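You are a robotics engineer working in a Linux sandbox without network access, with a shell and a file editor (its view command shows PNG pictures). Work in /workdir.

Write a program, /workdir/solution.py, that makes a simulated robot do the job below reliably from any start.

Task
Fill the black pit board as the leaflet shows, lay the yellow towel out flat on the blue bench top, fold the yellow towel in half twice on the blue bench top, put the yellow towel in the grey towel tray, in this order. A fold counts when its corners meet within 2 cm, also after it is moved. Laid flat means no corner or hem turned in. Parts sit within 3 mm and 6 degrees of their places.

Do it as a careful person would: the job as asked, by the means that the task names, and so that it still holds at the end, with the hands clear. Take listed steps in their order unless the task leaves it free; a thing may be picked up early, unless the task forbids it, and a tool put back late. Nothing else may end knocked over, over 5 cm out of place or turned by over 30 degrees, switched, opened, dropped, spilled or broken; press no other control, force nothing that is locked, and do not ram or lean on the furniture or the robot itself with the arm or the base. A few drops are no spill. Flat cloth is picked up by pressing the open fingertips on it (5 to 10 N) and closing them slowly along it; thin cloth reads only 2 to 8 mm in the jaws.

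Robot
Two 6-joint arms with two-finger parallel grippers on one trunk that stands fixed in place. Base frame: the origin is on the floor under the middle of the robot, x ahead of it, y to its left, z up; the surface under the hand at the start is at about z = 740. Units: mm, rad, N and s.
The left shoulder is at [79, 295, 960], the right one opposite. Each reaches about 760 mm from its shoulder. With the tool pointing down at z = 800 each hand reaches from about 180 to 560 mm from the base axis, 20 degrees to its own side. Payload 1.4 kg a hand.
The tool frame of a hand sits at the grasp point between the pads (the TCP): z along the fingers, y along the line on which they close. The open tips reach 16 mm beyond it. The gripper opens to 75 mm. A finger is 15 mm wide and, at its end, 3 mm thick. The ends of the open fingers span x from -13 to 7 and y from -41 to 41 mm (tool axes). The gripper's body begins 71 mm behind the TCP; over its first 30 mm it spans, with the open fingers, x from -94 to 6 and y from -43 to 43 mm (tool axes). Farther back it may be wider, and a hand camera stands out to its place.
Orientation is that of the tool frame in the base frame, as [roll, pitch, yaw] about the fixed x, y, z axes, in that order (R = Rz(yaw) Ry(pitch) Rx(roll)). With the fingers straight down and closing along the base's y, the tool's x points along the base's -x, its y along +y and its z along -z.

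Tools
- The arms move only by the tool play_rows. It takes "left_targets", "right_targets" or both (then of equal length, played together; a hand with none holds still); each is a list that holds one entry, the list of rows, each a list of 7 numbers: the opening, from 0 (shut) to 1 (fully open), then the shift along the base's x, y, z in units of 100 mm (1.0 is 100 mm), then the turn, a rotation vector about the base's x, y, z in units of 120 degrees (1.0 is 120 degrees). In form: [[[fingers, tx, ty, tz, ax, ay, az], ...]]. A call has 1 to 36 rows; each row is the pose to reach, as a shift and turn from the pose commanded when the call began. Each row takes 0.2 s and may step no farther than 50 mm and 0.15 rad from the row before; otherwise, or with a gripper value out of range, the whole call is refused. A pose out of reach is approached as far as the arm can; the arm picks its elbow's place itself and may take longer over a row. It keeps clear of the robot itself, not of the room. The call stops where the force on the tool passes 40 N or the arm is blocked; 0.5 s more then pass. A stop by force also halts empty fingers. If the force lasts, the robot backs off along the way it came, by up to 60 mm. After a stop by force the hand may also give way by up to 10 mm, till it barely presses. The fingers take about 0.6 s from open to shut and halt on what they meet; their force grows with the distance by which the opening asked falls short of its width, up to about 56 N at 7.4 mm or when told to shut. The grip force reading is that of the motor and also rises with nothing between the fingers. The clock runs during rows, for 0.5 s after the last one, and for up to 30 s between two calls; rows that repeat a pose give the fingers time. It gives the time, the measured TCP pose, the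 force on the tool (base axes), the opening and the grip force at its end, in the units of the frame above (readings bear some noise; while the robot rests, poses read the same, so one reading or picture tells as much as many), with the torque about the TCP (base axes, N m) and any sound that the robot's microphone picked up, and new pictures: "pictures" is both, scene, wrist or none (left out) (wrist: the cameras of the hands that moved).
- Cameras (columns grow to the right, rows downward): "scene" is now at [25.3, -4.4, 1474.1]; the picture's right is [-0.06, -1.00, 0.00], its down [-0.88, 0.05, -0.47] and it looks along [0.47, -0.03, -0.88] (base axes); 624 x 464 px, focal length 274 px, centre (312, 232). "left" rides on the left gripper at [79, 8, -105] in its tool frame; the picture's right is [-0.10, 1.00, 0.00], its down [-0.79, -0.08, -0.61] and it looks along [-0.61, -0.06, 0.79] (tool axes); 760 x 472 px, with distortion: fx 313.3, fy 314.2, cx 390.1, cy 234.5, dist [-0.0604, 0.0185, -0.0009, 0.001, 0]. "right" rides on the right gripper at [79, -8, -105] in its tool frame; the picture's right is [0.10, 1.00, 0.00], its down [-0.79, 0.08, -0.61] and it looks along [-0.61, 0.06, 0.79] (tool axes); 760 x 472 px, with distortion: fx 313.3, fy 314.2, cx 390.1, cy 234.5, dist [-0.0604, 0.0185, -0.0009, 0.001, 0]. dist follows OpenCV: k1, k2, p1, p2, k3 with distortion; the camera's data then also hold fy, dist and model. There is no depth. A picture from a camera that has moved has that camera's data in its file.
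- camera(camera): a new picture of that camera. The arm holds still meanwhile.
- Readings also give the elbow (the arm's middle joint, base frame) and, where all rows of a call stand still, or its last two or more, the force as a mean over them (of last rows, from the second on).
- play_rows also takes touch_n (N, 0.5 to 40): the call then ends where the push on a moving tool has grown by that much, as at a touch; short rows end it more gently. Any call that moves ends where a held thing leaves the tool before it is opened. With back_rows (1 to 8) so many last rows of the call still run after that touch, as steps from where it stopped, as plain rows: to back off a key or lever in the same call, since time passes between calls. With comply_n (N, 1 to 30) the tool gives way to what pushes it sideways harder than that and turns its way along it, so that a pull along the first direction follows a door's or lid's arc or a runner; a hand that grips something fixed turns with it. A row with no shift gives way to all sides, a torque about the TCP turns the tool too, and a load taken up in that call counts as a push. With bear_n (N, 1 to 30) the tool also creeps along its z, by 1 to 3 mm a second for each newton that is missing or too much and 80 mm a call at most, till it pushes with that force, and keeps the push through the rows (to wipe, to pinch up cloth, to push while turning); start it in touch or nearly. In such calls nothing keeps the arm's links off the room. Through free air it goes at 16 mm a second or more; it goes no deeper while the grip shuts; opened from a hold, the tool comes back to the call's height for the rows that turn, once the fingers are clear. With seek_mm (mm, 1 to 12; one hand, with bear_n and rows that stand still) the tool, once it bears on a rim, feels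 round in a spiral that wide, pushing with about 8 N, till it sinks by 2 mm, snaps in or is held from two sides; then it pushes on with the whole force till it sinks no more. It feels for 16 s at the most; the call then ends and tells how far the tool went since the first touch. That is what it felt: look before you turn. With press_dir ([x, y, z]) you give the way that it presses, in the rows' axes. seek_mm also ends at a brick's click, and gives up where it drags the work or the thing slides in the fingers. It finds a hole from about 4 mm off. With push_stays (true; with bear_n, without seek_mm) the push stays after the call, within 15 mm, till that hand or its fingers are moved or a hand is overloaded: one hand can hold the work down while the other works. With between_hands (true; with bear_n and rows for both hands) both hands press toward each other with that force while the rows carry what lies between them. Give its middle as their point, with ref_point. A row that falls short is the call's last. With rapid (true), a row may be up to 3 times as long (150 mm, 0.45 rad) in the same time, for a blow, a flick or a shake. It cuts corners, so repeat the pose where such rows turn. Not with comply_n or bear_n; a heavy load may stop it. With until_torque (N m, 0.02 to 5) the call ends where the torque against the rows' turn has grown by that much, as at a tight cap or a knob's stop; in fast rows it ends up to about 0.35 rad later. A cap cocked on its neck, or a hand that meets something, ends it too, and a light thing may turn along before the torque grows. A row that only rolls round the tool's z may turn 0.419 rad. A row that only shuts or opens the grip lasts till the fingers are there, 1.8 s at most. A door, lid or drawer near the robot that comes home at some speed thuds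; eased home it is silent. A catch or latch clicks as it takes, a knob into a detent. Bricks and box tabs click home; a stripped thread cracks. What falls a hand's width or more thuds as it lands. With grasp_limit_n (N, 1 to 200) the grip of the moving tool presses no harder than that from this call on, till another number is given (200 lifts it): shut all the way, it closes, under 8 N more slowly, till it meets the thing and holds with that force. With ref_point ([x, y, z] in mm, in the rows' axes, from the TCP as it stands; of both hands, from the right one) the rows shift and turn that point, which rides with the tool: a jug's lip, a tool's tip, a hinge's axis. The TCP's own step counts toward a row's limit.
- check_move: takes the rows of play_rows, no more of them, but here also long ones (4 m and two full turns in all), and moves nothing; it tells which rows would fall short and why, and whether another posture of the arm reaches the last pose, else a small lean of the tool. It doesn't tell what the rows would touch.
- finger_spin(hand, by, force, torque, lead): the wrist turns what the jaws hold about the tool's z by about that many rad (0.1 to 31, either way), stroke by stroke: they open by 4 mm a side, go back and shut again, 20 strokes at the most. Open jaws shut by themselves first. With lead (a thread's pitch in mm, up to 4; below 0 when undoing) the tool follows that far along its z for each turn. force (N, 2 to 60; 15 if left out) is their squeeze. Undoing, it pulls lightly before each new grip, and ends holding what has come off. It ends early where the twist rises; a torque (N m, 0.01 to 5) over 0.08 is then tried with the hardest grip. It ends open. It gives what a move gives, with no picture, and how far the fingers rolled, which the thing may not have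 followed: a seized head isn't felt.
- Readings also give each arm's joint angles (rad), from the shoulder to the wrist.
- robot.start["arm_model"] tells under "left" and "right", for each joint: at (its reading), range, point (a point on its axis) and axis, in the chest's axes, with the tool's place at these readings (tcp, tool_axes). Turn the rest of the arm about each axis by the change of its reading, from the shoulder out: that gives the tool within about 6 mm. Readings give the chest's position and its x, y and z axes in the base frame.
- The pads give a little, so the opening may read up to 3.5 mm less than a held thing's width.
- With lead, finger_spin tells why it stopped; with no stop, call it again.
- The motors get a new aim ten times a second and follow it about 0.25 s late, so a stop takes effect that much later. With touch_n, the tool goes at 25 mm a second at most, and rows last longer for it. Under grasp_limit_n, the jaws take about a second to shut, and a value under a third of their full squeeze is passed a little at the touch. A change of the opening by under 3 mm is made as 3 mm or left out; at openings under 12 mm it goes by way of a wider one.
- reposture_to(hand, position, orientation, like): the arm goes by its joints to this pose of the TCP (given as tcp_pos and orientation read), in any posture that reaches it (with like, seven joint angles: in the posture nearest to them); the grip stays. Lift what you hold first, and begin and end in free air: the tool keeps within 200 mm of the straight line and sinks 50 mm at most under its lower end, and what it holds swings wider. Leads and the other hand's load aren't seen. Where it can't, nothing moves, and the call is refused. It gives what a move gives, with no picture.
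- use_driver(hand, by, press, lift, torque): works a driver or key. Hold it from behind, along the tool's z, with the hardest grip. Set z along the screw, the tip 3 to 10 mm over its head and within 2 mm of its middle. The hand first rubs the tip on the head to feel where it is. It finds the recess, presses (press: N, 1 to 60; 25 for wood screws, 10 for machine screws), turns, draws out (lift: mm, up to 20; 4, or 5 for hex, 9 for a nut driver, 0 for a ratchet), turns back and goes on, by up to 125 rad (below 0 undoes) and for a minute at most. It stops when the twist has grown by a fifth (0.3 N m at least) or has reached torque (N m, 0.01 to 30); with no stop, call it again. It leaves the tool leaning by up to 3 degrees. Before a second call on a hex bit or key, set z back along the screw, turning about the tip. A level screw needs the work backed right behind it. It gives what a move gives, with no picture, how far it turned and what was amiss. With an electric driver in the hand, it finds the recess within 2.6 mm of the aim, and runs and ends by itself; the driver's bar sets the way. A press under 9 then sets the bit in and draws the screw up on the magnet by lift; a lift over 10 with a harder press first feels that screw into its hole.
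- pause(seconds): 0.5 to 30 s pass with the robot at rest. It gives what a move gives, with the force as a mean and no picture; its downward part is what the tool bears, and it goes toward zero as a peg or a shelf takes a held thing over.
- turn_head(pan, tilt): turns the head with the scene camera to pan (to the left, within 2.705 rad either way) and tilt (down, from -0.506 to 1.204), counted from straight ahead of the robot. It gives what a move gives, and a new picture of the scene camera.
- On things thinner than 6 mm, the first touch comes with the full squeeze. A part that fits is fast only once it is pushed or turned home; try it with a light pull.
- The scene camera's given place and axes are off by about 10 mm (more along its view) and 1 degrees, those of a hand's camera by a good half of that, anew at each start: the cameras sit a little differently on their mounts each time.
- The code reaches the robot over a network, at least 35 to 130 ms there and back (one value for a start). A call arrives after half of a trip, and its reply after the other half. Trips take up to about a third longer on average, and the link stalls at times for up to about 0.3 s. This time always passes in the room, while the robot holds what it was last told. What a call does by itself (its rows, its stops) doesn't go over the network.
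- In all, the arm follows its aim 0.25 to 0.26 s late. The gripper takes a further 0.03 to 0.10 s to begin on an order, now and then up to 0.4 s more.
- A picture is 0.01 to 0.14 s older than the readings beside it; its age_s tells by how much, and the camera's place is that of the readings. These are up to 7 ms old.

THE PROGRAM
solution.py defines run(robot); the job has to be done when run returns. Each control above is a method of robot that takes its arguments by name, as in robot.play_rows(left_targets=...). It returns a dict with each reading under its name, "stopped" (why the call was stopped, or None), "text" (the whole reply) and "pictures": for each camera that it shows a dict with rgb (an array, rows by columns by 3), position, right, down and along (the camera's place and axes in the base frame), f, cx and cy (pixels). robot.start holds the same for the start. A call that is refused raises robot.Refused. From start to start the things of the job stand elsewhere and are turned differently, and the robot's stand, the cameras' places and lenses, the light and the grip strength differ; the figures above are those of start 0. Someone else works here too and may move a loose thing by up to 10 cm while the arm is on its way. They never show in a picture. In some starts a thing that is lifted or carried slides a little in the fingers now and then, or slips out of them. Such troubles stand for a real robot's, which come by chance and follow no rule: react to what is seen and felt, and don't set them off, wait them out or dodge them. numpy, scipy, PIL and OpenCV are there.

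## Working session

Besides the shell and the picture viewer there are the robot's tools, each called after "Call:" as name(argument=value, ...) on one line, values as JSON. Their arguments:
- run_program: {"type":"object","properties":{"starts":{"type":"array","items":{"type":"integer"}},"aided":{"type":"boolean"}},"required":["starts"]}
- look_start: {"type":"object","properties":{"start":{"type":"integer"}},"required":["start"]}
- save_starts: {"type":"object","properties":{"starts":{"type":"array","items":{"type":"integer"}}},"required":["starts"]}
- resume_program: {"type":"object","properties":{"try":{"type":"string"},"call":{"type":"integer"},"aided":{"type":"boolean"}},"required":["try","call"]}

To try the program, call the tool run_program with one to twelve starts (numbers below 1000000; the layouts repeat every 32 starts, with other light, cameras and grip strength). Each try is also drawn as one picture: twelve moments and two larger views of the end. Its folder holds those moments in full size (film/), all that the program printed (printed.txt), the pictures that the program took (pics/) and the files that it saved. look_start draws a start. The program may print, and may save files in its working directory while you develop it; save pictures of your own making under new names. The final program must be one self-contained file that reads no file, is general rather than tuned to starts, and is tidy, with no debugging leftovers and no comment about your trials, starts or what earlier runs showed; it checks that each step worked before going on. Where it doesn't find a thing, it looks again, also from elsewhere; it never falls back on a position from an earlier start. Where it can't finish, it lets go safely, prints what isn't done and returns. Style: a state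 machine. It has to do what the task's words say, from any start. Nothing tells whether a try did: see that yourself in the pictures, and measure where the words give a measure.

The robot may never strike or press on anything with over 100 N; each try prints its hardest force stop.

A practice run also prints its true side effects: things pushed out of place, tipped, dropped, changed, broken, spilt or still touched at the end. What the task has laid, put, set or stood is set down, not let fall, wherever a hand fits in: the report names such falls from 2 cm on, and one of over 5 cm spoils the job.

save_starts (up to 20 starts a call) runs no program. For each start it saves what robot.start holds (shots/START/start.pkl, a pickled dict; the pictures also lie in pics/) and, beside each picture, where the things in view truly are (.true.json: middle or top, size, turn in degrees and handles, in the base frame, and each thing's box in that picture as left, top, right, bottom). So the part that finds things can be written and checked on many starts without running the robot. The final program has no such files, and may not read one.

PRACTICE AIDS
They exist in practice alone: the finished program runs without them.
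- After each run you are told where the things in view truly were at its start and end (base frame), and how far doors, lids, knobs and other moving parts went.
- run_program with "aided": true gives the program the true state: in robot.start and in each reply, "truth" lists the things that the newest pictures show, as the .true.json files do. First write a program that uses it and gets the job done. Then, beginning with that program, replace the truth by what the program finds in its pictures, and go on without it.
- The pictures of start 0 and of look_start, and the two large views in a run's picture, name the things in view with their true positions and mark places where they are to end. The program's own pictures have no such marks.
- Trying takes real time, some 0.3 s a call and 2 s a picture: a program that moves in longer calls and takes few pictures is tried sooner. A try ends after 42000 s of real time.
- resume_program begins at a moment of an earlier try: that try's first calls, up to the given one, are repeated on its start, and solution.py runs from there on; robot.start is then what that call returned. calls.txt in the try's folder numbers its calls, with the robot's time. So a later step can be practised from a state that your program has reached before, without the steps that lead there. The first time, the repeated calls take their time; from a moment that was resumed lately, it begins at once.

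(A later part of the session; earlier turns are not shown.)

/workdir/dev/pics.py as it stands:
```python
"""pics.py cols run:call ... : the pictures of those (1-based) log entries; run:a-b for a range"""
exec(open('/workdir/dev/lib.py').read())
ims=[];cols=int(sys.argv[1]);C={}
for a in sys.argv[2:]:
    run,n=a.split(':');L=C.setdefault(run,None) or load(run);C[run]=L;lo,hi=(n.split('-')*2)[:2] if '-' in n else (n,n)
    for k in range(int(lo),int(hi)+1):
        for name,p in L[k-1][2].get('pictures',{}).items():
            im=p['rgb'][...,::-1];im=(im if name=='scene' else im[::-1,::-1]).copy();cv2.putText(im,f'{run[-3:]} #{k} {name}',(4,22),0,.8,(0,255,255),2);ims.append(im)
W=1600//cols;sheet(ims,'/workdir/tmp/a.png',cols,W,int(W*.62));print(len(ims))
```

```bash
cd /workdir && cat src/75_strokes.py src/47_towel_sight.py
```

```text
# ---------------------------------------------------------------- strokes: pinching the cloth and carrying it

PINCH_LEANS = {-30: 0, -15: 0, 0: 0, 15: 0, 25: 0, 35: 0.2, 42: 1.2}  # the wrist yields when it presses aslant
CARRY_STYLES = np.array(list(itertools.product(range(-60, 61, 12), (*PINCH_LEANS, 52, 65), range(-45, 46, 15))))
WITHDRAWAL = pose([0, 0, -45])
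EMPTY = 1.0  # jaws that read less than this hold nothing

Stop = collections.namedtuple("Stop", "point heading roll", defaults=(0.0,))
Route = collections.namedtuple("Route", "cost paths")


class Manner(typing.NamedTuple):
    """How to make a stroke. Between its first two stops the jaws close on the bench. Angles are in degrees."""

    openings: tuple  # at these two stops
    rolls: tuple  # likewise
    lean: float
    bite: tuple  # the least and the most that the jaws may read with the right layers between them
    release: float  # the opening for letting go
    free: bool = False  # whether the hand may turn and tilt as suits the arm, once it holds


def tips_at(point, heading, lean, roll=0.0):
    """The tool pose that has the foremost edge of the fingertips at a point."""
    turn = rz(heading) @ rx(roll) @ ry(math.pi - lean)
    return pose(point, turn) @ pose([-6.5 * np.clip(lean / rad(15), -0.85, 1), 0, -16.2])


def skid(arm, T):
    """How far the fingertips slide outwards when they bear on the bench, because the joints are soft."""
    return 3.0 * give_of(arm.hand, arm.angles_at(T)) * [1, 1, 0]


def scoop(edge, outward, manner):
    """The first two stops for taking an edge: one finger pins the cloth, the other sweeps it up from outside."""

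    def half_span(opening, roll):
        return opening / 2 * (UP * math.sin(roll) - outward * math.cos(roll))

    jaws = list(zip(manner.openings, np.radians(manner.rolls)))
    pin = edge + 8 * outward + UP + 2 * half_span(*jaws[0])
    return [Stop(pin - half_span(opening, roll), bearing(outward) - math.pi / 2, -roll) for opening, roll in jaws]


def cheapest(routes):
    return min(filter(None, routes), key=lambda route: route[0], default=None)


def part_of(paths, first, last=None):
    return {arm: path[first:last] for arm, path in paths.items()}


class Ground:
    """A map of how far each spot of the bench top lies from things, from the edges and from the head's blind zone."""

    CELL, LOW = 3.0, np.array([100.0, -900.0])

    def __init__(self, scene, things):
        x, y = np.mgrid[0:300, 0:600] * self.CELL + self.LOW[:, None, None]
        low, high = scene.bounds()
        free = ((x > max(low[0] - 6, 180)) & (x < high[0]) & (y > low[1]) & (y < high[1])).astype(np.uint8)
        for solids, T in things:
            cells = self.cells(apply(T, np.vstack([solid.points for solid in solids])))
            cv2.fillConvexPoly(free, cv2.convexHull(cells[:, ::-1].astype(np.int32)), 0)
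        self.map = self.CELL * (cv2.distanceTransform(free, cv2.DIST_L2, 5) - cv2.distanceTransform(1 - free, cv2.DIST_L2, 5))

    def cells(self, points):
        return np.clip(((points[..., :2] - self.LOW) / self.CELL).round().astype(int), 0, [299, 599])

    def room(self, middles, turn, length, width):
        """The least clearance round rectangles whose length lies along a direction."""
        share = np.linspace(-0.5, 0.5, 16)
        rim = np.array([(s * length, e * width, 0) for a in share for b in (-0.5, 0.5) for s, e in ((a, b), (b, a))])
        cells = self.cells(np.asarray(middles)[..., None, :] + rim @ rz(turn).T)
        return self.map[cells[..., 0], cells[..., 1]].min(-1)


class Stroker:
    """Finds hand poses for the stops of a stroke, and makes the stroke."""

    def __init__(self, mover):
        self.mover, self.rig, self.scene, self.arms = mover, mover.rig, mover.scene, mover.arms
        self.pinching, self.doubted = {}, None

    def route(self, arm, stops, manner, mate=None, but=()):
        """The cheapest Route of an arm through some stops, clear of the other arm's balls at each; or None."""
        clearance = self.mover.room(arm, self.scene.heap, *but, other=False)

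        def pose_at(k, style):
            point, heading, roll = stops[k]
            roll = roll * math.copysign(1, 90 - style[0]) + rad(style[2])
            return tips_at(point, heading + rad(style[0]), rad(style[1]), roll)

        def awkwardness(style, first, last):
            cost = 0.0
            if any(strain(arm, pose_at(k, style)) == math.inf for k in range(first, last + 1)):
                return math.inf
            for k in range(first, last + 1):
                T, width = pose_at(k, style), manner.release if k else manner.openings[0]
                poses = [T] + [shifted(T, UP * 45)] * (k == 0) + [T @ WITHDRAWAL] * (k == len(stops) - 1)
                apart = gap_between(arm.balls(T, width), mate[k]) - ARMS_APART if mate else math.inf
                room = min(apart, *(clearance(P, width, True) for P in poses))
                cost += (max(strain(arm, P) for P in poses) + crowding(room - 5)) / (3 if k else 1)
            return cost

        def styles_for(side):
            fixed = 2 if manner.free else len(stops)
            leans = [(c + 0.03 * abs(lean - manner.lean), np.array([side, lean, 0])) for lean, c in PINCH_LEANS.items()]
            leans = [(c + self.mover.whim(pose_at(0, style)), style) for c, style in leans]
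            best = least_costly(leans, lambda choice: awkwardness(choice[1], 0, fixed - 1))
            if not best:
                return None
            cost, styles = best[0], [best[1]] * fixed
            options = CARRY_STYLES + [side, 0, 0]
            for k in range(fixed, len(stops)):
                changes = (norm(options - styles[-1], axis=1) / 70) ** 2
                twists = (norm(options - styles[0], axis=1) / 55) ** 2 * (k / len(stops)) ** 4
                best = least_costly(zip(changes + twists, options), lambda choice: awkwardness(choice[1], k, k))
                if not best:
                    return None
                cost, styles = cost + best[0], styles + [best[1]]
            return cost, styles

        best = cheapest(map(styles_for, (0, 180)))
        return best and Route(best[0], {arm: [pose_at(k, style) for k, style in enumerate(best[1])]})

    def plan(self, strokes, manner, but=()):
        """The cheapest Route for one or two arms, each with some (cost, stops) to choose from; or None."""
        whole, mate = Route(0.0, {}), None
        for arm, choices in strokes.items():
            best = None
            for cost, stops in sorted(choices, key=lambda choice: choice[0]):
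                route = (not best or cost < best.cost) and self.route(arm, stops, manner, mate, but)
                best = cheapest([best, route and Route(cost + route.cost, route.paths)])
            if not best:
                return None
            whole = Route(whole.cost + best.cost, whole.paths | best.paths)
            mate = [arm.balls(T, manner.openings[0]) for T in best.paths[arm]]
        return whole

    def solo(self, choices, manner, but=()):
        """The cheapest Route for either arm alone, or None."""
        return cheapest(self.plan({arm: choices}, manner, but) for arm in self.arms.values())

    def displacement(self, arm, point, reach=60):
        """How far the towel's rim round a point lies from where the head saw it, by the hand's picture; or None."""
        view, slack, cell = self.rig.hand_view(arm), 10, 2.5
        plan = Plan(view, point - reach, point + reach, BENCH + 4, cell)
        free = unhidden(view, view.things + gripper(self.mover.other(arm).T, self.mover.other(arm).width))
        valid = ((plan.of(free) > 0.5) & plan.seen).astype(np.float32)
        seen = plan.of(yellow(view).astype(np.float32)) > 0.5
        expected = np.zeros(np.array(valid.shape) + 2 * slack, np.float32)
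        cells = (self.scene.towel.rim[:, :2] - plan.low) / cell + slack
        cv2.fillPoly(expected, [(cells[:, ::-1] * 16).round().astype(np.int32)], 1, shift=4)
        wrong = cv2.matchTemplate(expected, valid * (1 - 2 * seen).astype(np.float32), cv2.TM_CCORR) + (valid * seen).sum()
        shifts = -cell * (np.moveaxis(np.indices(wrong.shape), 0, 2) - slack)
        k = np.unravel_index((wrong + 0.1 * (shifts**2).sum(2)).argmin(), wrong.shape)
        return np.r_[shifts[k], 0], wrong[k] / (valid.sum() + 100)

    def approach(self, goals, manner):
        """Bring the open fingertips to just over their places, and see that the towel still lies there.

        The head has the last word where it sees the towel unchanged after a doubt.
        """
        middle = self.scene.towel.middle
        for k, (arm, T) in enumerate(goals.items()):
            arm.opening = manner.openings[0]
            self.mover.travel(arm, shifted(T, UP * 45), margin=18, but=(self.scene.heap,), alone=k == 0)
        for arm, T in goals.items():
            shift, mismatch = self.displacement(arm, T[:3, 3])
            if (norm(shift) > 20 or mismatch > 0.25) and (self.doubted is None or norm(self.doubted - middle) > 5):
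                self.doubted = middle
                raise Trouble("the towel is not where it was seen")
        for height in (20, 11):
            self.rig.settle({arm: shifted(T, UP * height) for arm, T in goals.items()}, tries=1)

    def sweep_shut(self, paths, manner):
        """Close the jaws on the bench from the first pose of each path to the second, and then shut them."""
        rows = {}
        for arm, (start, end, *_) in paths.items():
            lag = arm.true(arm.aim)[:3, 3] - start[:3, 3]
            shifts = lag - np.outer([0.4, 0.8, 1, 1, 1, 1, 1], skid(arm, start))
            rows[arm] = [arm.reading_at(shifted(T, shift)) for T, shift in zip(line(start, end, 7), shifts)]
            arm.opening = manner.openings[1]
        widths = np.linspace(*manner.openings, 8)[1:]
        self.rig.send(rows, {arm: widths for arm in paths}, bear_n=5, press_dir=[0, 0, -1])
        self.rig.grip({arm: 0 for arm in paths}, bear_n=5, press_dir=[0, 0, -1])

    def pinch(self, route, manner):
        """Take the towel at the start of a Route and raise it a little; gives the rest of its paths."""
        if not route:
            raise Trouble("the towel is out of reach")
        paths = route.paths
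        self.approach({arm: path[0] for arm, path in paths.items()}, manner)
        self.pinching = paths
        self.rig.press(paths, 5, 5)
        self.sweep_shut(paths, manner)
        bitten = all(manner.bite[0] < arm.width < manner.bite[1] for arm in paths)
        self.rig.lift({arm: UP * 35 + skid(arm, path[0]) for arm, path in paths.items()})
        if not bitten or any(arm.width < EMPTY for arm in paths):
            self.release(manner.openings[0])
            raise Trouble("a pinch has not taken the layers it should")
        return part_of(paths, 2)

    def carry(self, paths, speed=0.4, rest=0):
        """Follow paths in step, by straight lines."""
        lines = {arm: [T for A, B in zip([arm.T] + path, path) for T in line(A, B, 4)] for arm, path in paths.items()}
        if self.rig.play(lines, speed, rest, trust=0.7) or any(arm.width < EMPTY for arm in paths):
            raise Trouble("the towel has slipped or caught on something")

    def lay(self, paths, manner):
        """Carry the cloth to just the place where the paths end, and let it go."""
        self.carry(paths)
        self.rig.settle({arm: path[-1] for arm, path in paths.items()}, tries=1, speed=0.3)
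        self.release(manner.release)

    def trail(self, route, manner):
        """Make a stroke whose end need not be exact."""
        self.carry(self.pinch(route, manner), 0.5)
        self.release(manner.release)

    def set_down(self):
        """End a stroke that went wrong: at its end if the cloth has slipped, else back where it began."""
        if self.pinching:
            passed = max(np.argmin([strides(arm.T, T) for T in path]) for arm, path in self.pinching.items())
            way = 1 if any(arm.width < EMPTY for arm in self.pinching) else -1
            paths = {arm: [shifted(T, UP * 10) for T in path[passed::way]] for arm, path in self.pinching.items()}
            try:
                self.rig.play(paths, 0.4, trust=1.0)
            finally:
                self.release(40)

    def release(self, opening):
        """Open the jaws and draw the fingers out of the cloth."""
        arms, self.pinching = self.pinching, {}
        self.rig.grip({arm: opening for arm in arms}, 2)
        paths = {}
        for arm in arms:
            free = within_reach(arm, arm.T, shifted(arm.T @ WITHDRAWAL, UP * 5))
            paths[arm] = line(arm.T, free, 4) + line(free, within_reach(arm, free, shifted(free, UP * 40)), 4)
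        self.rig.play(paths, 0.3, trust=1.0)
# ---------------------------------------------------------------- seeing the towel

SHEET = 296.0
PACE = 2.0


def yellow(view):
    """How much each pixel looks like the towel, from 0 to 1."""
    red, blue = view.tones[..., 1], view.tones[..., 2]
    return np.clip((-blue - 0.15) / 0.5, 0, 1) * (red > -0.15) * (red < 0.2 - 0.3 * blue)


def area(polygon):
    return cv2.contourArea(polygon[:, :2].astype(np.float32))


class Patch:
    """The rim of the towel as a picture shows it: evenly spaced points, with the cloth to their left."""

    def __init__(self, ring):
        ring = ring[:: 1 if cv2.contourArea(ring[:, :2].astype(np.float32), True) > 0 else -1]
        ring = gaussian_filter1d(ring, 1.5, axis=0, mode="wrap")
        run = np.r_[0, np.cumsum(norm(np.roll(ring, -1, 0) - ring, axis=1))]
        s = np.arange(0, run[-1], PACE)
        self.rim = np.c_[np.interp(s, run[:-1], ring[:, 0]), np.interp(s, run[:-1], ring[:, 1]), np.full(len(s), BENCH)]
        self.area = area(self.rim)
        moments = cv2.moments(self.rim[:, :2].astype(np.float32))
        self.middle = np.array([moments["m10"] / moments["m00"], moments["m01"] / moments["m00"], BENCH])

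    @staticmethod
    def seen(view, low, high, z=BENCH + 4, cell=1.5):
        """The largest yellow patch within a rectangle, or None."""
        plan = Plan(view, low, high, z, cell)
        mask = ((plan.of(yellow(view).astype(np.float32)) > 0.5) & plan.seen).astype(np.uint8)
        mask = cv2.morphologyEx(mask, cv2.MORPH_OPEN, np.ones((3, 3)))
        rings = cv2.findContours(mask, cv2.RETR_EXTERNAL, cv2.CHAIN_APPROX_NONE)[0]
        ring = max((plan.points[ring[:, 0, 1], ring[:, 0, 0]] for ring in rings), key=area, default=None)
        return Patch(ring) if ring is not None and area(ring) > 2500 else None

    def depth(self, point):
        """How far a point lies inside the rim."""
        return cv2.pointPolygonTest(self.rim[:, :2].astype(np.float32), (float(point[0]), float(point[1])), True)

    def turns(self, near, far):
        """How far the rim turns to the left at each point, judged by the stretches from near to far on both sides."""
        near, far = int(near / PACE), int(far / PACE)
        before = np.roll(self.rim, near, 0) - np.roll(self.rim, far, 0)
        after = np.roll(self.rim, -far, 0) - np.roll(self.rim, -near, 0)
        return np.arctan2(np.cross(before, after)[:, 2], (before * after).sum(1))

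    def tips(self):
        """The indices of the rim's pointed places."""
        turns = self.turns(0, 16)
        return np.flatnonzero((turns == maximum_filter1d(turns, 15, mode="wrap")) & (turns > rad(40)))

    def inward(self, k):
        """The direction from a point of the rim into the cloth."""
        return unit(np.cross(UP, self.rim[(k + 11) % len(self.rim)] - self.rim[k - 11]))

    def corner(self, guess, turn):
        """The square corner near a guess that has a side along a direction, or None."""
        axes = rz(turn).T[:2]
        runs = abs(unit(np.roll(self.rim, -3, 0) - np.roll(self.rim, 3, 0)) @ axes.T) > 0.85
        for reach in (75, 50):
            near = norm(self.rim - guess, axis=1) < reach
            sides = [(self.rim[near & runs[:, 1 - k]] - guess) @ axes[k] for k in (0, 1)]
            if min(map(len, sides)) < 8:
                return None
            guess = guess + [np.median(side) for side in sides] @ axes
        return guess if self.depth(guess) > -12 else None

    def hems(self, facing):
        """Stretches of the rim that may be a whole hem, as (doubt, first index, last index), the likeliest first.

        Those whose outer side faces in the given direction are preferred.
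        """
        sharp, bends, choices = self.turns(0, 12), self.turns(0, 22), []
        for a, b in itertools.permutations(self.tips(), 2):
            stretch = np.arange(a, a + (b - a) % len(self.rim)) % len(self.rim)
            length, chord = len(stretch) * PACE, self.rim[b] - self.rim[a]
            if 120 < norm(chord) < SHEET + 15 and length < 1.5 * SHEET:
                doubt = abs(length - SHEET + 12) / 30 + (length - norm(chord)) / 60
                doubt += 6 * (bends[stretch[12:-12]] ** 2).mean() + 4 * np.maximum(0, rad(75) - sharp[[a, b]]).sum()
                choices.append((doubt + 1.5 * (1 - unit(chord) @ level(facing + math.pi / 2)), a, b))
        return sorted(choices)

    def quad(self):
        """The corners, anticlockwise from the near left one, at which four straight sides fitted to the rim meet."""
        box = np.c_[cv2.boxPoints(cv2.minAreaRect(self.rim[:, :2].astype(np.float32))), np.full(4, BENCH)]
        box = np.array(sorted(box, key=lambda corner: bearing(corner - self.middle)))
        along, across = side_offsets(self.rim, box)
        lines = []
        for k in range(4):
            own = (abs(across).argmin(0) == k) & (abs(along[k] - 0.5) < 0.44)
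            points = self.rim[own] if own.sum() > 4 else box[[k, (k + 1) % 4]]
            dx, dy, x, y = cv2.fitLine(points[:, :2].astype(np.float32), cv2.DIST_L2, 0, 0.01, 0.01).ravel()
            lines.append(np.cross([x, y, 1], [x + dx, y + dy, 1]))
        meets = np.cross(np.roll(lines, 1, 0), lines)
        corners = np.c_[meets[:, :2] / meets[:, 2:], np.full(4, BENCH)]
        return np.roll(corners, -unit(sides_of(corners))[:, 1].argmin(), 0)

    def flaw(self):
        """How far the rim and its four straight sides lie apart at the most."""
        corners = self.quad()
        return max(abs(side_offsets(self.rim, corners)[1].min(0)).max(), *(-self.depth(c) for c in corners))


def sides_of(corners):
    return np.roll(corners, -1, 0) - corners


def side_offsets(points, corners):
    """For each side of a polygon and each point: its share of the way along that side, and how far it lies inside."""
    sides, reach = sides_of(corners)[:, None], points - corners[:, None]
    return (reach * sides).sum(2) / (sides**2).sum(2), np.cross(unit(sides), reach)[..., 2]
```

```bash
cd /workdir && python dev/pics.py 1 041_start479:460-460; cat dev/towel_log.py; cat dev/hook.py | head -80
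```

```text
1
def corners_now():
    t=_TRUTH['yellow towel'][-1];return np.array(t['own_corners'])+getattr(_J[0],'frame',0),t
def cs():
    if not _TRUTH: return ''
    J=_J[0];c=corners_now()[0];d=cdist(c,c)
    if d.max()<90:
        c=c[np.argsort(c[:,2])];return 'at %s rel %s GAP %.0f flat %.0f'%((c[0]-[0,0,740]).round().astype(int).tolist(),(c[1:]-c[0]).round().astype(int).tolist(),d.max(),cdist(c[:,:2],c[:,:2]).max())
    if np.sort(d,1)[:,1].max()<60:
        P=sorted({tuple(sorted((i,np.argsort(d[i])[1]),key=lambda k:c[k,2])) for i in range(4)},key=lambda p:-c[p[0],1])
        return 'pairs '+' '.join('%s+%s'%((c[a]-[0,0,740]).round().astype(int).tolist(),(c[b]-c[a]).round().astype(int).tolist()) for a,b in P)
    return str((c-[0,0,740]).round().astype(int).tolist())
def towel_note(label):
    J=_J[0];P=J.scene.towel
    if not P: return say(label,'no towel')
    q=P.quad();m='%s area %.3f sides %s flaw %.0f q01 %s'%(label,P.area/SHEET**2,norm(sides_of(q),axis=1).round().astype(int),P.flaw(),q[:2,:2].round().astype(int).tolist())
    if _TRUTH: m+=' | open %.2f %s'%(corners_now()[1]['lies_open'],cs())
    say(m.replace(', ',','))
def sty(T):
    h=bearing(np.cross(T[:3,1],UP));return '%d/%d/%d'%(round(math.degrees(h)),round(math.degrees(math.asin(T[:3,2]@level(h)))),round(math.degrees(math.asin(T[2,1]))))
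def _ends(P): return (apply(P[-1],[0,0,16.2])-[0,0,740]).round().astype(int)
traced(Stroker,'displacement',lambda S,r,a,p:(a.hand[0],r[0][:2],round(float(r[1]),2)))
def tips_of(a): return apply(a.T,FINGERTIPS)
def _mname(m): return [k for k in ('CORNER','TIP','HEM','END','STACK','WALL') if globals()[k] is m][0]
_sw=Stroker.sweep_shut
def _sweep(S,paths,m):
    b=[(tips_of(a)-apply(P[0],[0,0,16.2])).round().astype(int).tolist() for a,P in paths.items()];c=cs();_sw(S,paths,m)
    say('shut',_mname(m),[(a.hand[0],_ends(P[1:2])[:2].tolist(),sty(P[0]),sty(P[-1]),'miss',e,(tips_of(a)-apply(P[1],[0,0,16.2])).round().astype(int).tolist(),a.width) for (a,P),e in zip(paths.items(),b)],'was',c)
Stroker.sweep_shut=_sweep
_lift=Rig.lift
def _lift2(R,arms):
    r=_lift(R,arms)
    if _J[0].stroker.pinching: say('lifted',[(a.width,_ends([a.T]).tolist()) for a in arms],cs());[R.hand_view(a) for a in arms]
    return r
Rig.lift=_lift2
traced(Stroker,'pinch',lambda *a:None)
traced(Stroker,'carry',lambda S,r,paths,*a,**k:(S.rig.head_view() and [(a.hand[0],_ends(P).tolist(),(a.T[:3,3]-P[-1][:3,3]).round(),a.width) for a,P in paths.items()],cs()))
traced(Folder,'see_corners',lambda F,r,t,g:(None if r is None else r[:,:2].round().tolist(),'guess',g[:,:2].round().tolist()))
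_rel=Stroker.release
def _release(S,o): say('letgo',[(a.hand[0],_ends([a.T]).tolist(),a.width) for a in S.pinching],cs());_rel(S,o)
Stroker.release=_release
traced(Spreader,'slide_tray',lambda F,r,s:s);traced(Spreader,'draw_near');traced(Spreader,'make_room',lambda F,r:(r[0].middle[:2],round(r[0].turn,1),r[1][:2]))
traced(Job,'see_towel',lambda J,r:towel_note('>'+r.__name__))
import pickle, time, traceback, os
np.set_printoptions(precision=1, suppress=True, linewidth=200)
_t0=time.time();_LOG=[];_NOW=[0.0];_TRUTH={};_LAST=[None]
def say(*a):
    with open('log.txt','a') as f: f.write(' '.join(map(str,('%4.0f %5.1f #%d'%(time.time()-_t0,_NOW[0],len(_LOG)),*a)))+'\n')
_call=Rig.call
def _logged(self,control,**k):
    r=_call(self,control,**k);_NOW[0]=r.get('time',_NOW[0])
    for t in r.get('truth',[]): _TRUTH.setdefault(t['name'],[]).append(t)
    _LOG.append(1);_LAST[0]=r
    with open('log.pkl','ab') as f: pickle.dump((control,k,r,{h:dict(T=a.T,aim=a.aim,mount=a.mount,width=a.width,hold=a.hold) for h,a in self.arms.items()}),f)
    if r.get('stopped'): say('  stop:',r['stopped'])
    if 'leant' in r.get('text',''): say('  LEANT:',[l for l in r['text'].split('\n') if 'leant' in l])
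    return r
Rig.call=_logged
```

View /workdir/tmp/a.png

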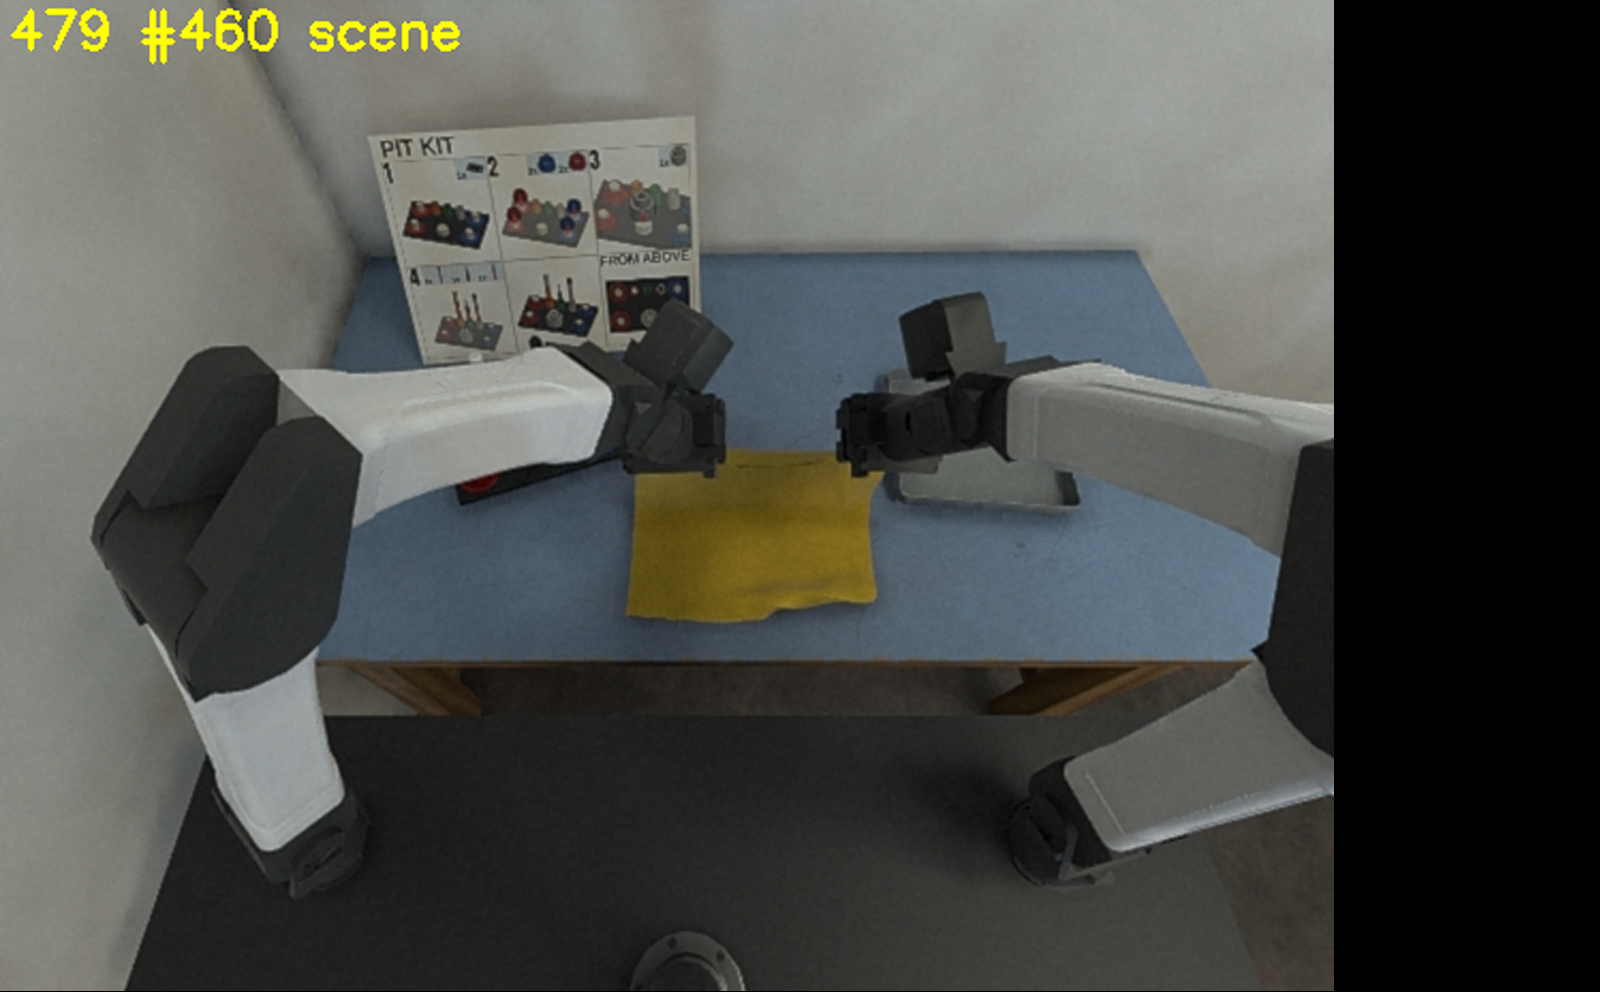

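```bash
cd /workdir && grep -h "see_corners" runs/04[01]_start*/log.txt | awk 'NR%1==0' | cut -c1-150 | head -70; cat dev/lib.py dev/pics.py
```

```text
2789 575.2 #390 see_corners ([[296.0, 175.0], [308.0, -119.0]], 'guess', [[296.0, 175.0], [309.0, -119.0]])
2992 604.7 #407 see_corners ([[305.0, 212.0], [314.0, -81.0]], 'guess', [[324.0, 217.0], [337.0, -78.0]])
2633 533.8 #424 see_corners ([[276.0, 85.0], [299.0, -210.0]], 'guess', [[277.0, 85.0], [300.0, -210.0]])
2839 563.8 #441 see_corners ([[284.0, 210.0], [308.0, -85.0]], 'guess', [[298.0, 207.0], [320.0, -88.0]])
2925 672.8 #536 see_corners ([[319.0, 108.0], [311.0, -186.0]], 'guess', [[320.0, 108.0], [311.0, -186.0]])
3128 702.0 #553 see_corners ([[299.0, 237.0], [297.0, -59.0]], 'guess', [[323.0, 229.0], [315.0, -67.0]])
2176 470.7 #364 see_corners ([[271.0, 58.0], [324.0, -233.0]], 'guess', [[272.0, 58.0], [325.0, -232.0]])
2354 495.1 #381 see_corners ([[308.0, 62.0], [380.0, -224.0]], 'guess', [[331.0, 69.0], [384.0, -222.0]])
2341 513.0 #396 see_corners ([[303.0, 174.0], [289.0, -120.0]], 'guess', [[303.0, 173.0], [289.0, -119.0]])
2548 545.8 #413 see_corners ([[321.0, 257.0], [311.0, -39.0]], 'guess', [[337.0, 253.0], [323.0, -43.0]])
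3158 614.4 #406 see_corners ([[277.0, 59.0], [285.0, -236.0]], 'guess', [[276.0, 57.0], [283.0, -238.0]])
3360 642.4 #423 see_corners ([[323.0, 59.0], [337.0, -236.0]], 'guess', [[335.0, 59.0], [343.0, -237.0]])
3082 590.5 #422 see_corners ([[292.0, 41.0], [297.0, -253.0]], 'guess', [[294.0, 42.0], [299.0, -253.0]])
3285 620.7 #439 see_corners ([[283.0, -85.0], [295.0, -379.0]], 'guess', [[296.0, -78.0], [301.0, -374.0]])
2535 528.9 #360 see_corners ([[268.0, 147.0], [273.0, -146.0]], 'guess', [[268.0, 146.0], [274.0, -146.0]])
2719 555.5 #377 see_corners ([[307.0, 146.0], [316.0, -148.0]], 'guess', [[328.0, 149.0], [334.0, -147.0]])
2647 569.8 #394 see_corners ([[299.0, 119.0], [296.0, -178.0]], 'guess', [[300.0, 118.0], [297.0, -178.0]])
2847 596.8 #411 see_corners ([[315.0, 78.0], [319.0, -219.0]], 'guess', [[329.0, 77.0], [326.0, -219.0]])
3005 645.6 #435 see_corners ([[258.0, -142.0], [248.0, -435.0]], 'guess', [[260.0, -143.0], [250.0, -436.0]])
3195 672.9 #452 see_corners ([[323.0, -149.0], [317.0, -444.0]], 'guess', [[350.0, -144.0], [340.0, -440.0]])
1866 451.2 #312 see_corners ([[276.0, -29.0], [291.0, -323.0]], 'guess', [[275.0, -29.0], [291.0, -324.0]])
2066 480.3 #329 see_corners ([[320.0, -30.0], [352.0, -326.0]], 'guess', [[335.0, -26.0], [351.0, -321.0]])
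3462 568.5 #435 see_corners ([[356.0, 109.0], [355.0, -185.0]], 'guess', [[357.0, 108.0], [356.0, -186.0]])
3670 593.8 #452 see_corners ([[364.0, 148.0], [371.0, -148.0]], 'guess', [[382.0, 149.0], [380.0, -147.0]])
5344 830.7 #575 see_corners ([[364.0, 103.0], [353.0, -189.0]], 'guess', [[366.0, 102.0], [355.0, -189.0]])
5484 856.5 #592 see_corners ([[343.0, 226.0], [338.0, -69.0]], 'guess', [[370.0, 224.0], [359.0, -72.0]])
5371 996.5 #724 see_corners ([[298.0, 143.0], [300.0, -151.0]], 'guess', [[296.0, 144.0], [299.0, -152.0]])
5496 1024.2 #741 see_corners ([[304.0, 227.0], [302.0, -72.0]], 'guess', [[319.0, 224.0], [322.0, -71.0]])
3884 724.2 #511 see_corners ([[322.0, 130.0], [273.0, -161.0]], 'guess', [[323.0, 129.0], [274.0, -161.0]])
4113 752.2 #528 see_corners ([[323.0, 121.0], [286.0, -169.0]], 'guess', [[347.0, 126.0], [297.0, -166.0]])
6357 1136.5 #726 see_corners ([[326.0, 128.0], [272.0, -160.0]], 'guess', [[328.0, 128.0], [274.0, -160.0]])
6464 1166.0 #743 see_corners ([[332.0, 120.0], [289.0, -171.0]], 'guess', [[351.0, 125.0], [297.0, -166.0]])
2363 414.9 #316 see_corners ([[321.0, -9.0], [379.0, -299.0]], 'guess', [[321.0, -9.0], [379.0, -299.0]])
2603 440.8 #333 see_corners ([[358.0, -5.0], [430.0, -292.0]], 'guess', [[368.0, 0.0], [426.0, -290.0]])
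4259 624.1 #471 see_corners ([[292.0, 72.0], [303.0, -220.0]], 'guess', [[292.0, 72.0], [304.0, -219.0]])
4588 656.2 #488 see_corners ([[320.0, 198.0], [323.0, -97.0]], 'guess', [[335.0, 196.0], [347.0, -100.0]])
3065 475.2 #360 see_corners ([[354.0, 144.0], [333.0, -148.0]], 'guess', [[354.0, 144.0], [334.0, -147.0]])
3316 504.9 #377 see_corners ([[372.0, 229.0], [350.0, -66.0]], 'guess', [[384.0, 224.0], [364.0, -71.0]])
2600 457.8 #324 see_corners ([[287.0, 163.0], [294.0, -131.0]], 'guess', [[288.0, 163.0], [293.0, -132.0]])
2860 483.6 #341 see_corners ([[352.0, 181.0], [336.0, -115.0]], 'guess', [[360.0, 165.0], [365.0, -131.0]])
3313 572.6 #418 see_corners ([[302.0, 161.0], [294.0, -135.0]], 'guess', [[303.0, 160.0], [295.0, -135.0]])
3577 604.8 #435 see_corners ([[277.0, 205.0], [268.0, -90.0]], 'guess', [[304.0, 201.0], [296.0, -95.0]])
4170 667.0 #524 see_corners ([[300.0, 327.0], [297.0, 33.0]], 'guess', [[301.0, 327.0], [298.0, 32.0]])
4417 695.4 #541 see_corners ([[321.0, 332.0], [309.0, 39.0]], 'guess', [[325.0, 327.0], [322.0, 31.0]])
5261 826.8 #551 see_corners ([[295.0, 363.0], [294.0, 66.0]], 'guess', [[296.0, 362.0], [295.0, 65.0]])
5379 859.9 #568 see_corners ([[290.0, 364.0], [293.0, 69.0]], 'guess', [[291.0, 364.0], [292.0, 66.0]])
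5517 887.6 #585 see_corners ([[293.0, 369.0], [299.0, 72.0]], 'guess', [[315.0, 363.0], [316.0, 67.0]])
2513 414.3 #343 see_corners ([[261.0, -62.0], [311.0, -356.0]], 'guess', [[262.0, -63.0], [311.0, -355.0]])
2769 439.5 #360 see_corners ([[292.0, -61.0], [351.0, -353.0]], 'guess', [[309.0, -55.0], [358.0, -347.0]])
4759 636.6 #445 see_corners ([[257.0, -66.0], [308.0, -357.0]], 'guess', [[258.0, -66.0], [308.0, -355.0]])
4847 663.3 #462 see_corners ([[285.0, -61.0], [343.0, -352.0]], 'guess', [[305.0, -56.0], [356.0, -348.0]])
3830 608.5 #443 see_corners ([[300.0, 51.0], [300.0, -241.0]], 'guess', [[301.0, 51.0], [300.0, -241.0]])
4048 635.1 #460 see_corners ([[300.0, 63.0], [319.0, -232.0]], 'guess', [[325.0, 53.0], [324.0, -243.0]])
import glob, pickle, json, time, os, sys
for _f in sorted(glob.glob('/workdir/src/[0-9]*.py')):
    exec(compile(open(_f).read(), _f, 'exec'))
np.set_printoptions(precision=2, suppress=True, linewidth=170)
def given(pic): return pose(pic['position'], Rotation.from_matrix(np.array([pic['right'],pic['down'],pic['along']]).T).as_matrix())
def read_pose(d,h): return pose(d[h+'_tcp_pos'],Rotation.from_euler('xyz',d[h+'_orientation']).as_matrix())
def draw(view, fits, scale=2, crop=True):
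    im=cv2.resize(view.rgb[...,::-1].astype(np.uint8),None,fx=scale,fy=scale,interpolation=cv2.INTER_CUBIC); allp=[]
    for f in fits:
        for v,o,uv,cl in f.edges:
            if v is not view: continue
            pr=v.project(apply(f.T,o.points)); ok=(abs(((pr-uv)*o.normal).sum(1))<1.2)&(cl>0); allp.append(pr)
            for p,k in zip(pr,ok): cv2.circle(im,tuple(np.round(((p+.5)*scale-.5)*4).astype(int).tolist()),4,(0,255,0) if k else (255,0,255),-1,cv2.LINE_AA,2)
    if crop and allp and len(np.vstack(allp)):
        a=np.vstack(allp);lo=np.maximum((a.min(0)-15)*scale,0).astype(int);hi=((a.max(0)+15)*scale).astype(int);im=im[lo[1]:hi[1],lo[0]:hi[0]]
    return im[::-1,::-1].copy() if view.size[0]==760 else im
def sheet(ims,out,cols,w,h):
    rows=-(-len(ims)//cols);M=np.zeros((rows*h,cols*w,3),np.uint8)
    for k,i in enumerate(ims):
        s=min(w/i.shape[1],h/i.shape[0]);i=cv2.resize(i,(max(1,int(i.shape[1]*s)),max(1,int(i.shape[0]*s))),interpolation=cv2.INTER_AREA if s<1 else cv2.INTER_CUBIC)
        M[k//cols*h:k//cols*h+i.shape[0],k%cols*w:k%cols*w+i.shape[1]]=i
    cv2.imwrite(out,M)
def hull_dist(view,solid_pts,T,uv_flat):
    l=apply(inv(view.T)@T,solid_pts);f=l[:,:2]/l[:,2:]*view.focal[0]
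    r=cv2.convexHull(f.astype(np.float32),returnPoints=False).ravel();a=f[r];n=unit(np.roll(a,-1,0)-a)[:,::-1]*[1,-1]
    return (uv_flat@n.T-(a*n).sum(1)).max(1)
def flat_of(view,uv):
    l=view.rays(uv)@view.T[:3,:3];return l[:,:2]/l[:,2:]*view.focal[0]
def finger_solids(w): return [Solid(p.points+[0,s*w/2,0],BLACK) for s in (1,-1) for p in FINGERS[s]]+PALM
def mount_of(h,pics):
    """camera pose in the tool frame from pictures of equal opening"""
    V=[View(p,CAMERA_MOUNT[h]) for p,w in pics];S=finger_solids(pics[0][1])
    G=[pose(-CAMERA_MOUNT[h][:3,2]*d) for d in range(-30,36,5)]
    T0=max((slide(v,S,G,50,behind=ANY_BACKDROP)[0] for v in V[:3]),key=lambda a:a[0])[1]
    f=Fit(V,S,pose(T0[:3,3]),[8,8,10,.3,.3,.3],prior=np.eye(4),reaches=(12,8,5,3,2),behind=ANY_BACKDROP)
    return inv(f.T)@CAMERA_MOUNT[h],f
def load(run):
    L=[]
    with open(glob.glob(f'/workdir/runs/{run}')[0]+'/log.pkl','rb') as f:
        while True:
            try: L.append(pickle.load(f))
            except EOFError: return L
def track(run,h,lo,hi):
    """integrated command vs reading"""
    L=load(run);s=int(run.split('start')[1])%32;C=None
    for n,(c,k,r,st) in enumerate(L,1):
        if h+'_tcp_pos' not in r: continue
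        rd=read_pose(r,h)
        if C is None: C=read_pose(pickle.load(open(f'/workdir/shots/{s}/start.pkl','rb')),h)
        rows=k.get(h+'_targets',[[]])[0];step=np.zeros(3)
        if rows: w=np.array(rows[-1]);step=w[1:4]*100;C=pose(C[:3,3]+step,rotm(w[4:]*rad(120))@C[:3,:3])
        if r.get('stopped'): C=rd
        if lo<=n<=hi: print(n,c[:4],len(rows),'t%.1f'%r['time'],'step',step.round(1),'read',rd[:3,3].round(1),'lag',(rd[:3,3]-C[:3,3]).round(1),'F',r[h+'_ft_force'],'w',r[h+'_gripper_width'],'STOP' if r.get('stopped') else '')
"""pics.py cols run:call ... : the pictures of those (1-based) log entries; run:a-b for a range"""
exec(open('/workdir/dev/lib.py').read())
ims=[];cols=int(sys.argv[1]);C={}
for a in sys.argv[2:]:
    run,n=a.split(':');L=C.setdefault(run,None) or load(run);C[run]=L;lo,hi=(n.split('-')*2)[:2] if '-' in n else (n,n)
    for k in range(int(lo),int(hi)+1):
        for name,p in L[k-1][2].get('pictures',{}).items():
            im=p['rgb'][...,::-1];im=(im if name=='scene' else im[::-1,::-1]).copy();cv2.putText(im,f'{run[-3:]} #{k} {name}',(4,22),0,.8,(0,255,255),2);ims.append(im)
W=1600//cols;sheet(ims,'/workdir/tmp/a.png',cols,W,int(W*.62));print(len(ims))
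```

```bash
cd /workdir && sed -n 1,60p src/30_vision.py | grep -n "class View" -A25; grep -n "def head_view" -A8 src/50_arms.py; cat dev/common.py | head -40; ls runs | sed 's/_start.*//' | uniq -c | tail -8
```

```text
233:    def head_view(self):
234-        picture = self.call("camera", camera="scene")["pictures"]["scene"]
235-        axes = Rotation.from_matrix(np.array([picture["right"], picture["down"], picture["along"]]).T).as_matrix()
236-        return View(picture, pose(picture["position"], axes) @ self.head_error)
237-
238-
239-def within_reach(arm, start, goal):
240-    """The last pose on the straight line to a goal that the arm can take."""
241-    return [start, *itertools.takewhile(lambda T: arm.leeway(T) > -0.02, line(start, goal))][-1]
START=int(os.getcwd().split('start')[-1].split('_')[0])
NAMES={'socket':'wheel nut socket'}
def truth_of(name,near):
    c=[t for k,v in _TRUTH.items() if k.endswith(name) for t in v[-6:] if 'centre' in t][::-1]
    return min(c,key=lambda t:round(norm(np.array(t['centre'][:2])-near[:2])/20),default=None)
def traced(cls,name,after=None):
    f=getattr(cls,name)
    def g(self,*a,**k):
        t=time.process_time()
        try: r=f(self,*a,**k)
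        except Trouble as e: say(name,'TROUBLE',e);raise
        m=after(self,r,*a,**k) if after else ''
        if m is not None: say(name,m)
        return r
    g.__name__=name;setattr(cls,name,g)
def hold_text(arm):
    if arm.held is None: return 'empty'
    return '%s w%.1f hold %s tilt %.1f'%(arm.hand[0],arm.width,arm.hold[:3,3].round(1),np.degrees(np.arctan2(arm.hold[0,2],-arm.hold[2,2])))
def on_board(part):
    b=_TRUTH['black pit board'][-1];B=pose(at_height(b['centre'],BENCH),rz(rad(b['yaw'])));t=truth_of(part.name,apply(B,part.seat[:3,3]))
    return (apply(inv(B),t['centre'])-part.seat[:3,3]).round(1),t['tilt'],b['centre'],b['yaw']
def seat_note(H,r,arm):
    p=H.scene.seated()[-1];return p.name,on_board(p) if _TRUTH else ''
traced(Handler,'locate',lambda H,r,p,a:(p.name,r and (p.middle().round(),round(p.T[2,2],1)),r and _TRUTH and (truth_of(p.name,p.middle()) or {}).get('centre')))
traced(Handler,'confirm',lambda H,r,p,a:None if r else 'FAILED')
traced(Handler,'bring_nearer');traced(Handler,'set_upright');traced(Handler,'put_aside')
traced(Handler,'pick',lambda H,r,a,p,s:hold_text(a))
traced(Handler,'hand_over',lambda H,r,g,t,l:hold_text(t))
traced(Handler,'sight_seat',lambda H,r,a:(r,hold_text(a),apply(inv(H.scene.board.T),a.held.T[:3,3]).round(1)))
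traced(Handler,'lower',lambda H,r,a,g:(round(r,1),a.force))
traced(Handler,'seat',seat_note);traced(Mover,'find_board',lambda M,r,a:M.scene.board.spot())
_cal=calibrate
def calibrate(a,s):
    _cal(a,s);S=_J[0].scene
    say('calib',a.hand,[round(float(norm(offset(a.true(r)@rel,T)[:3])),1) for r,rel,T,w in s],a.shift,S.board.spot()[0],[p.name for p in S.parts if p.T is None])
_J=[];_ji=Job.__init__
def _init(s,r): _ji(s,r);_J.append(s)
Job.__init__=_init
traced(Handler,'astray',lambda H,r,p:[q.name for q in r]);traced(Handler,'at_home',lambda H,r,v,p:None if r is None or r>.6 else (p.name,round(r,2)));traced(Job,'recover');traced(Job,'get_ready');traced(Job,'seat_part',lambda J,r:None);traced(Job,'uncover_part')
def print(*a):
      1 034
      4 035
     12 036
      2 037
     12 038
     12 039
     12 040
     12 041
```

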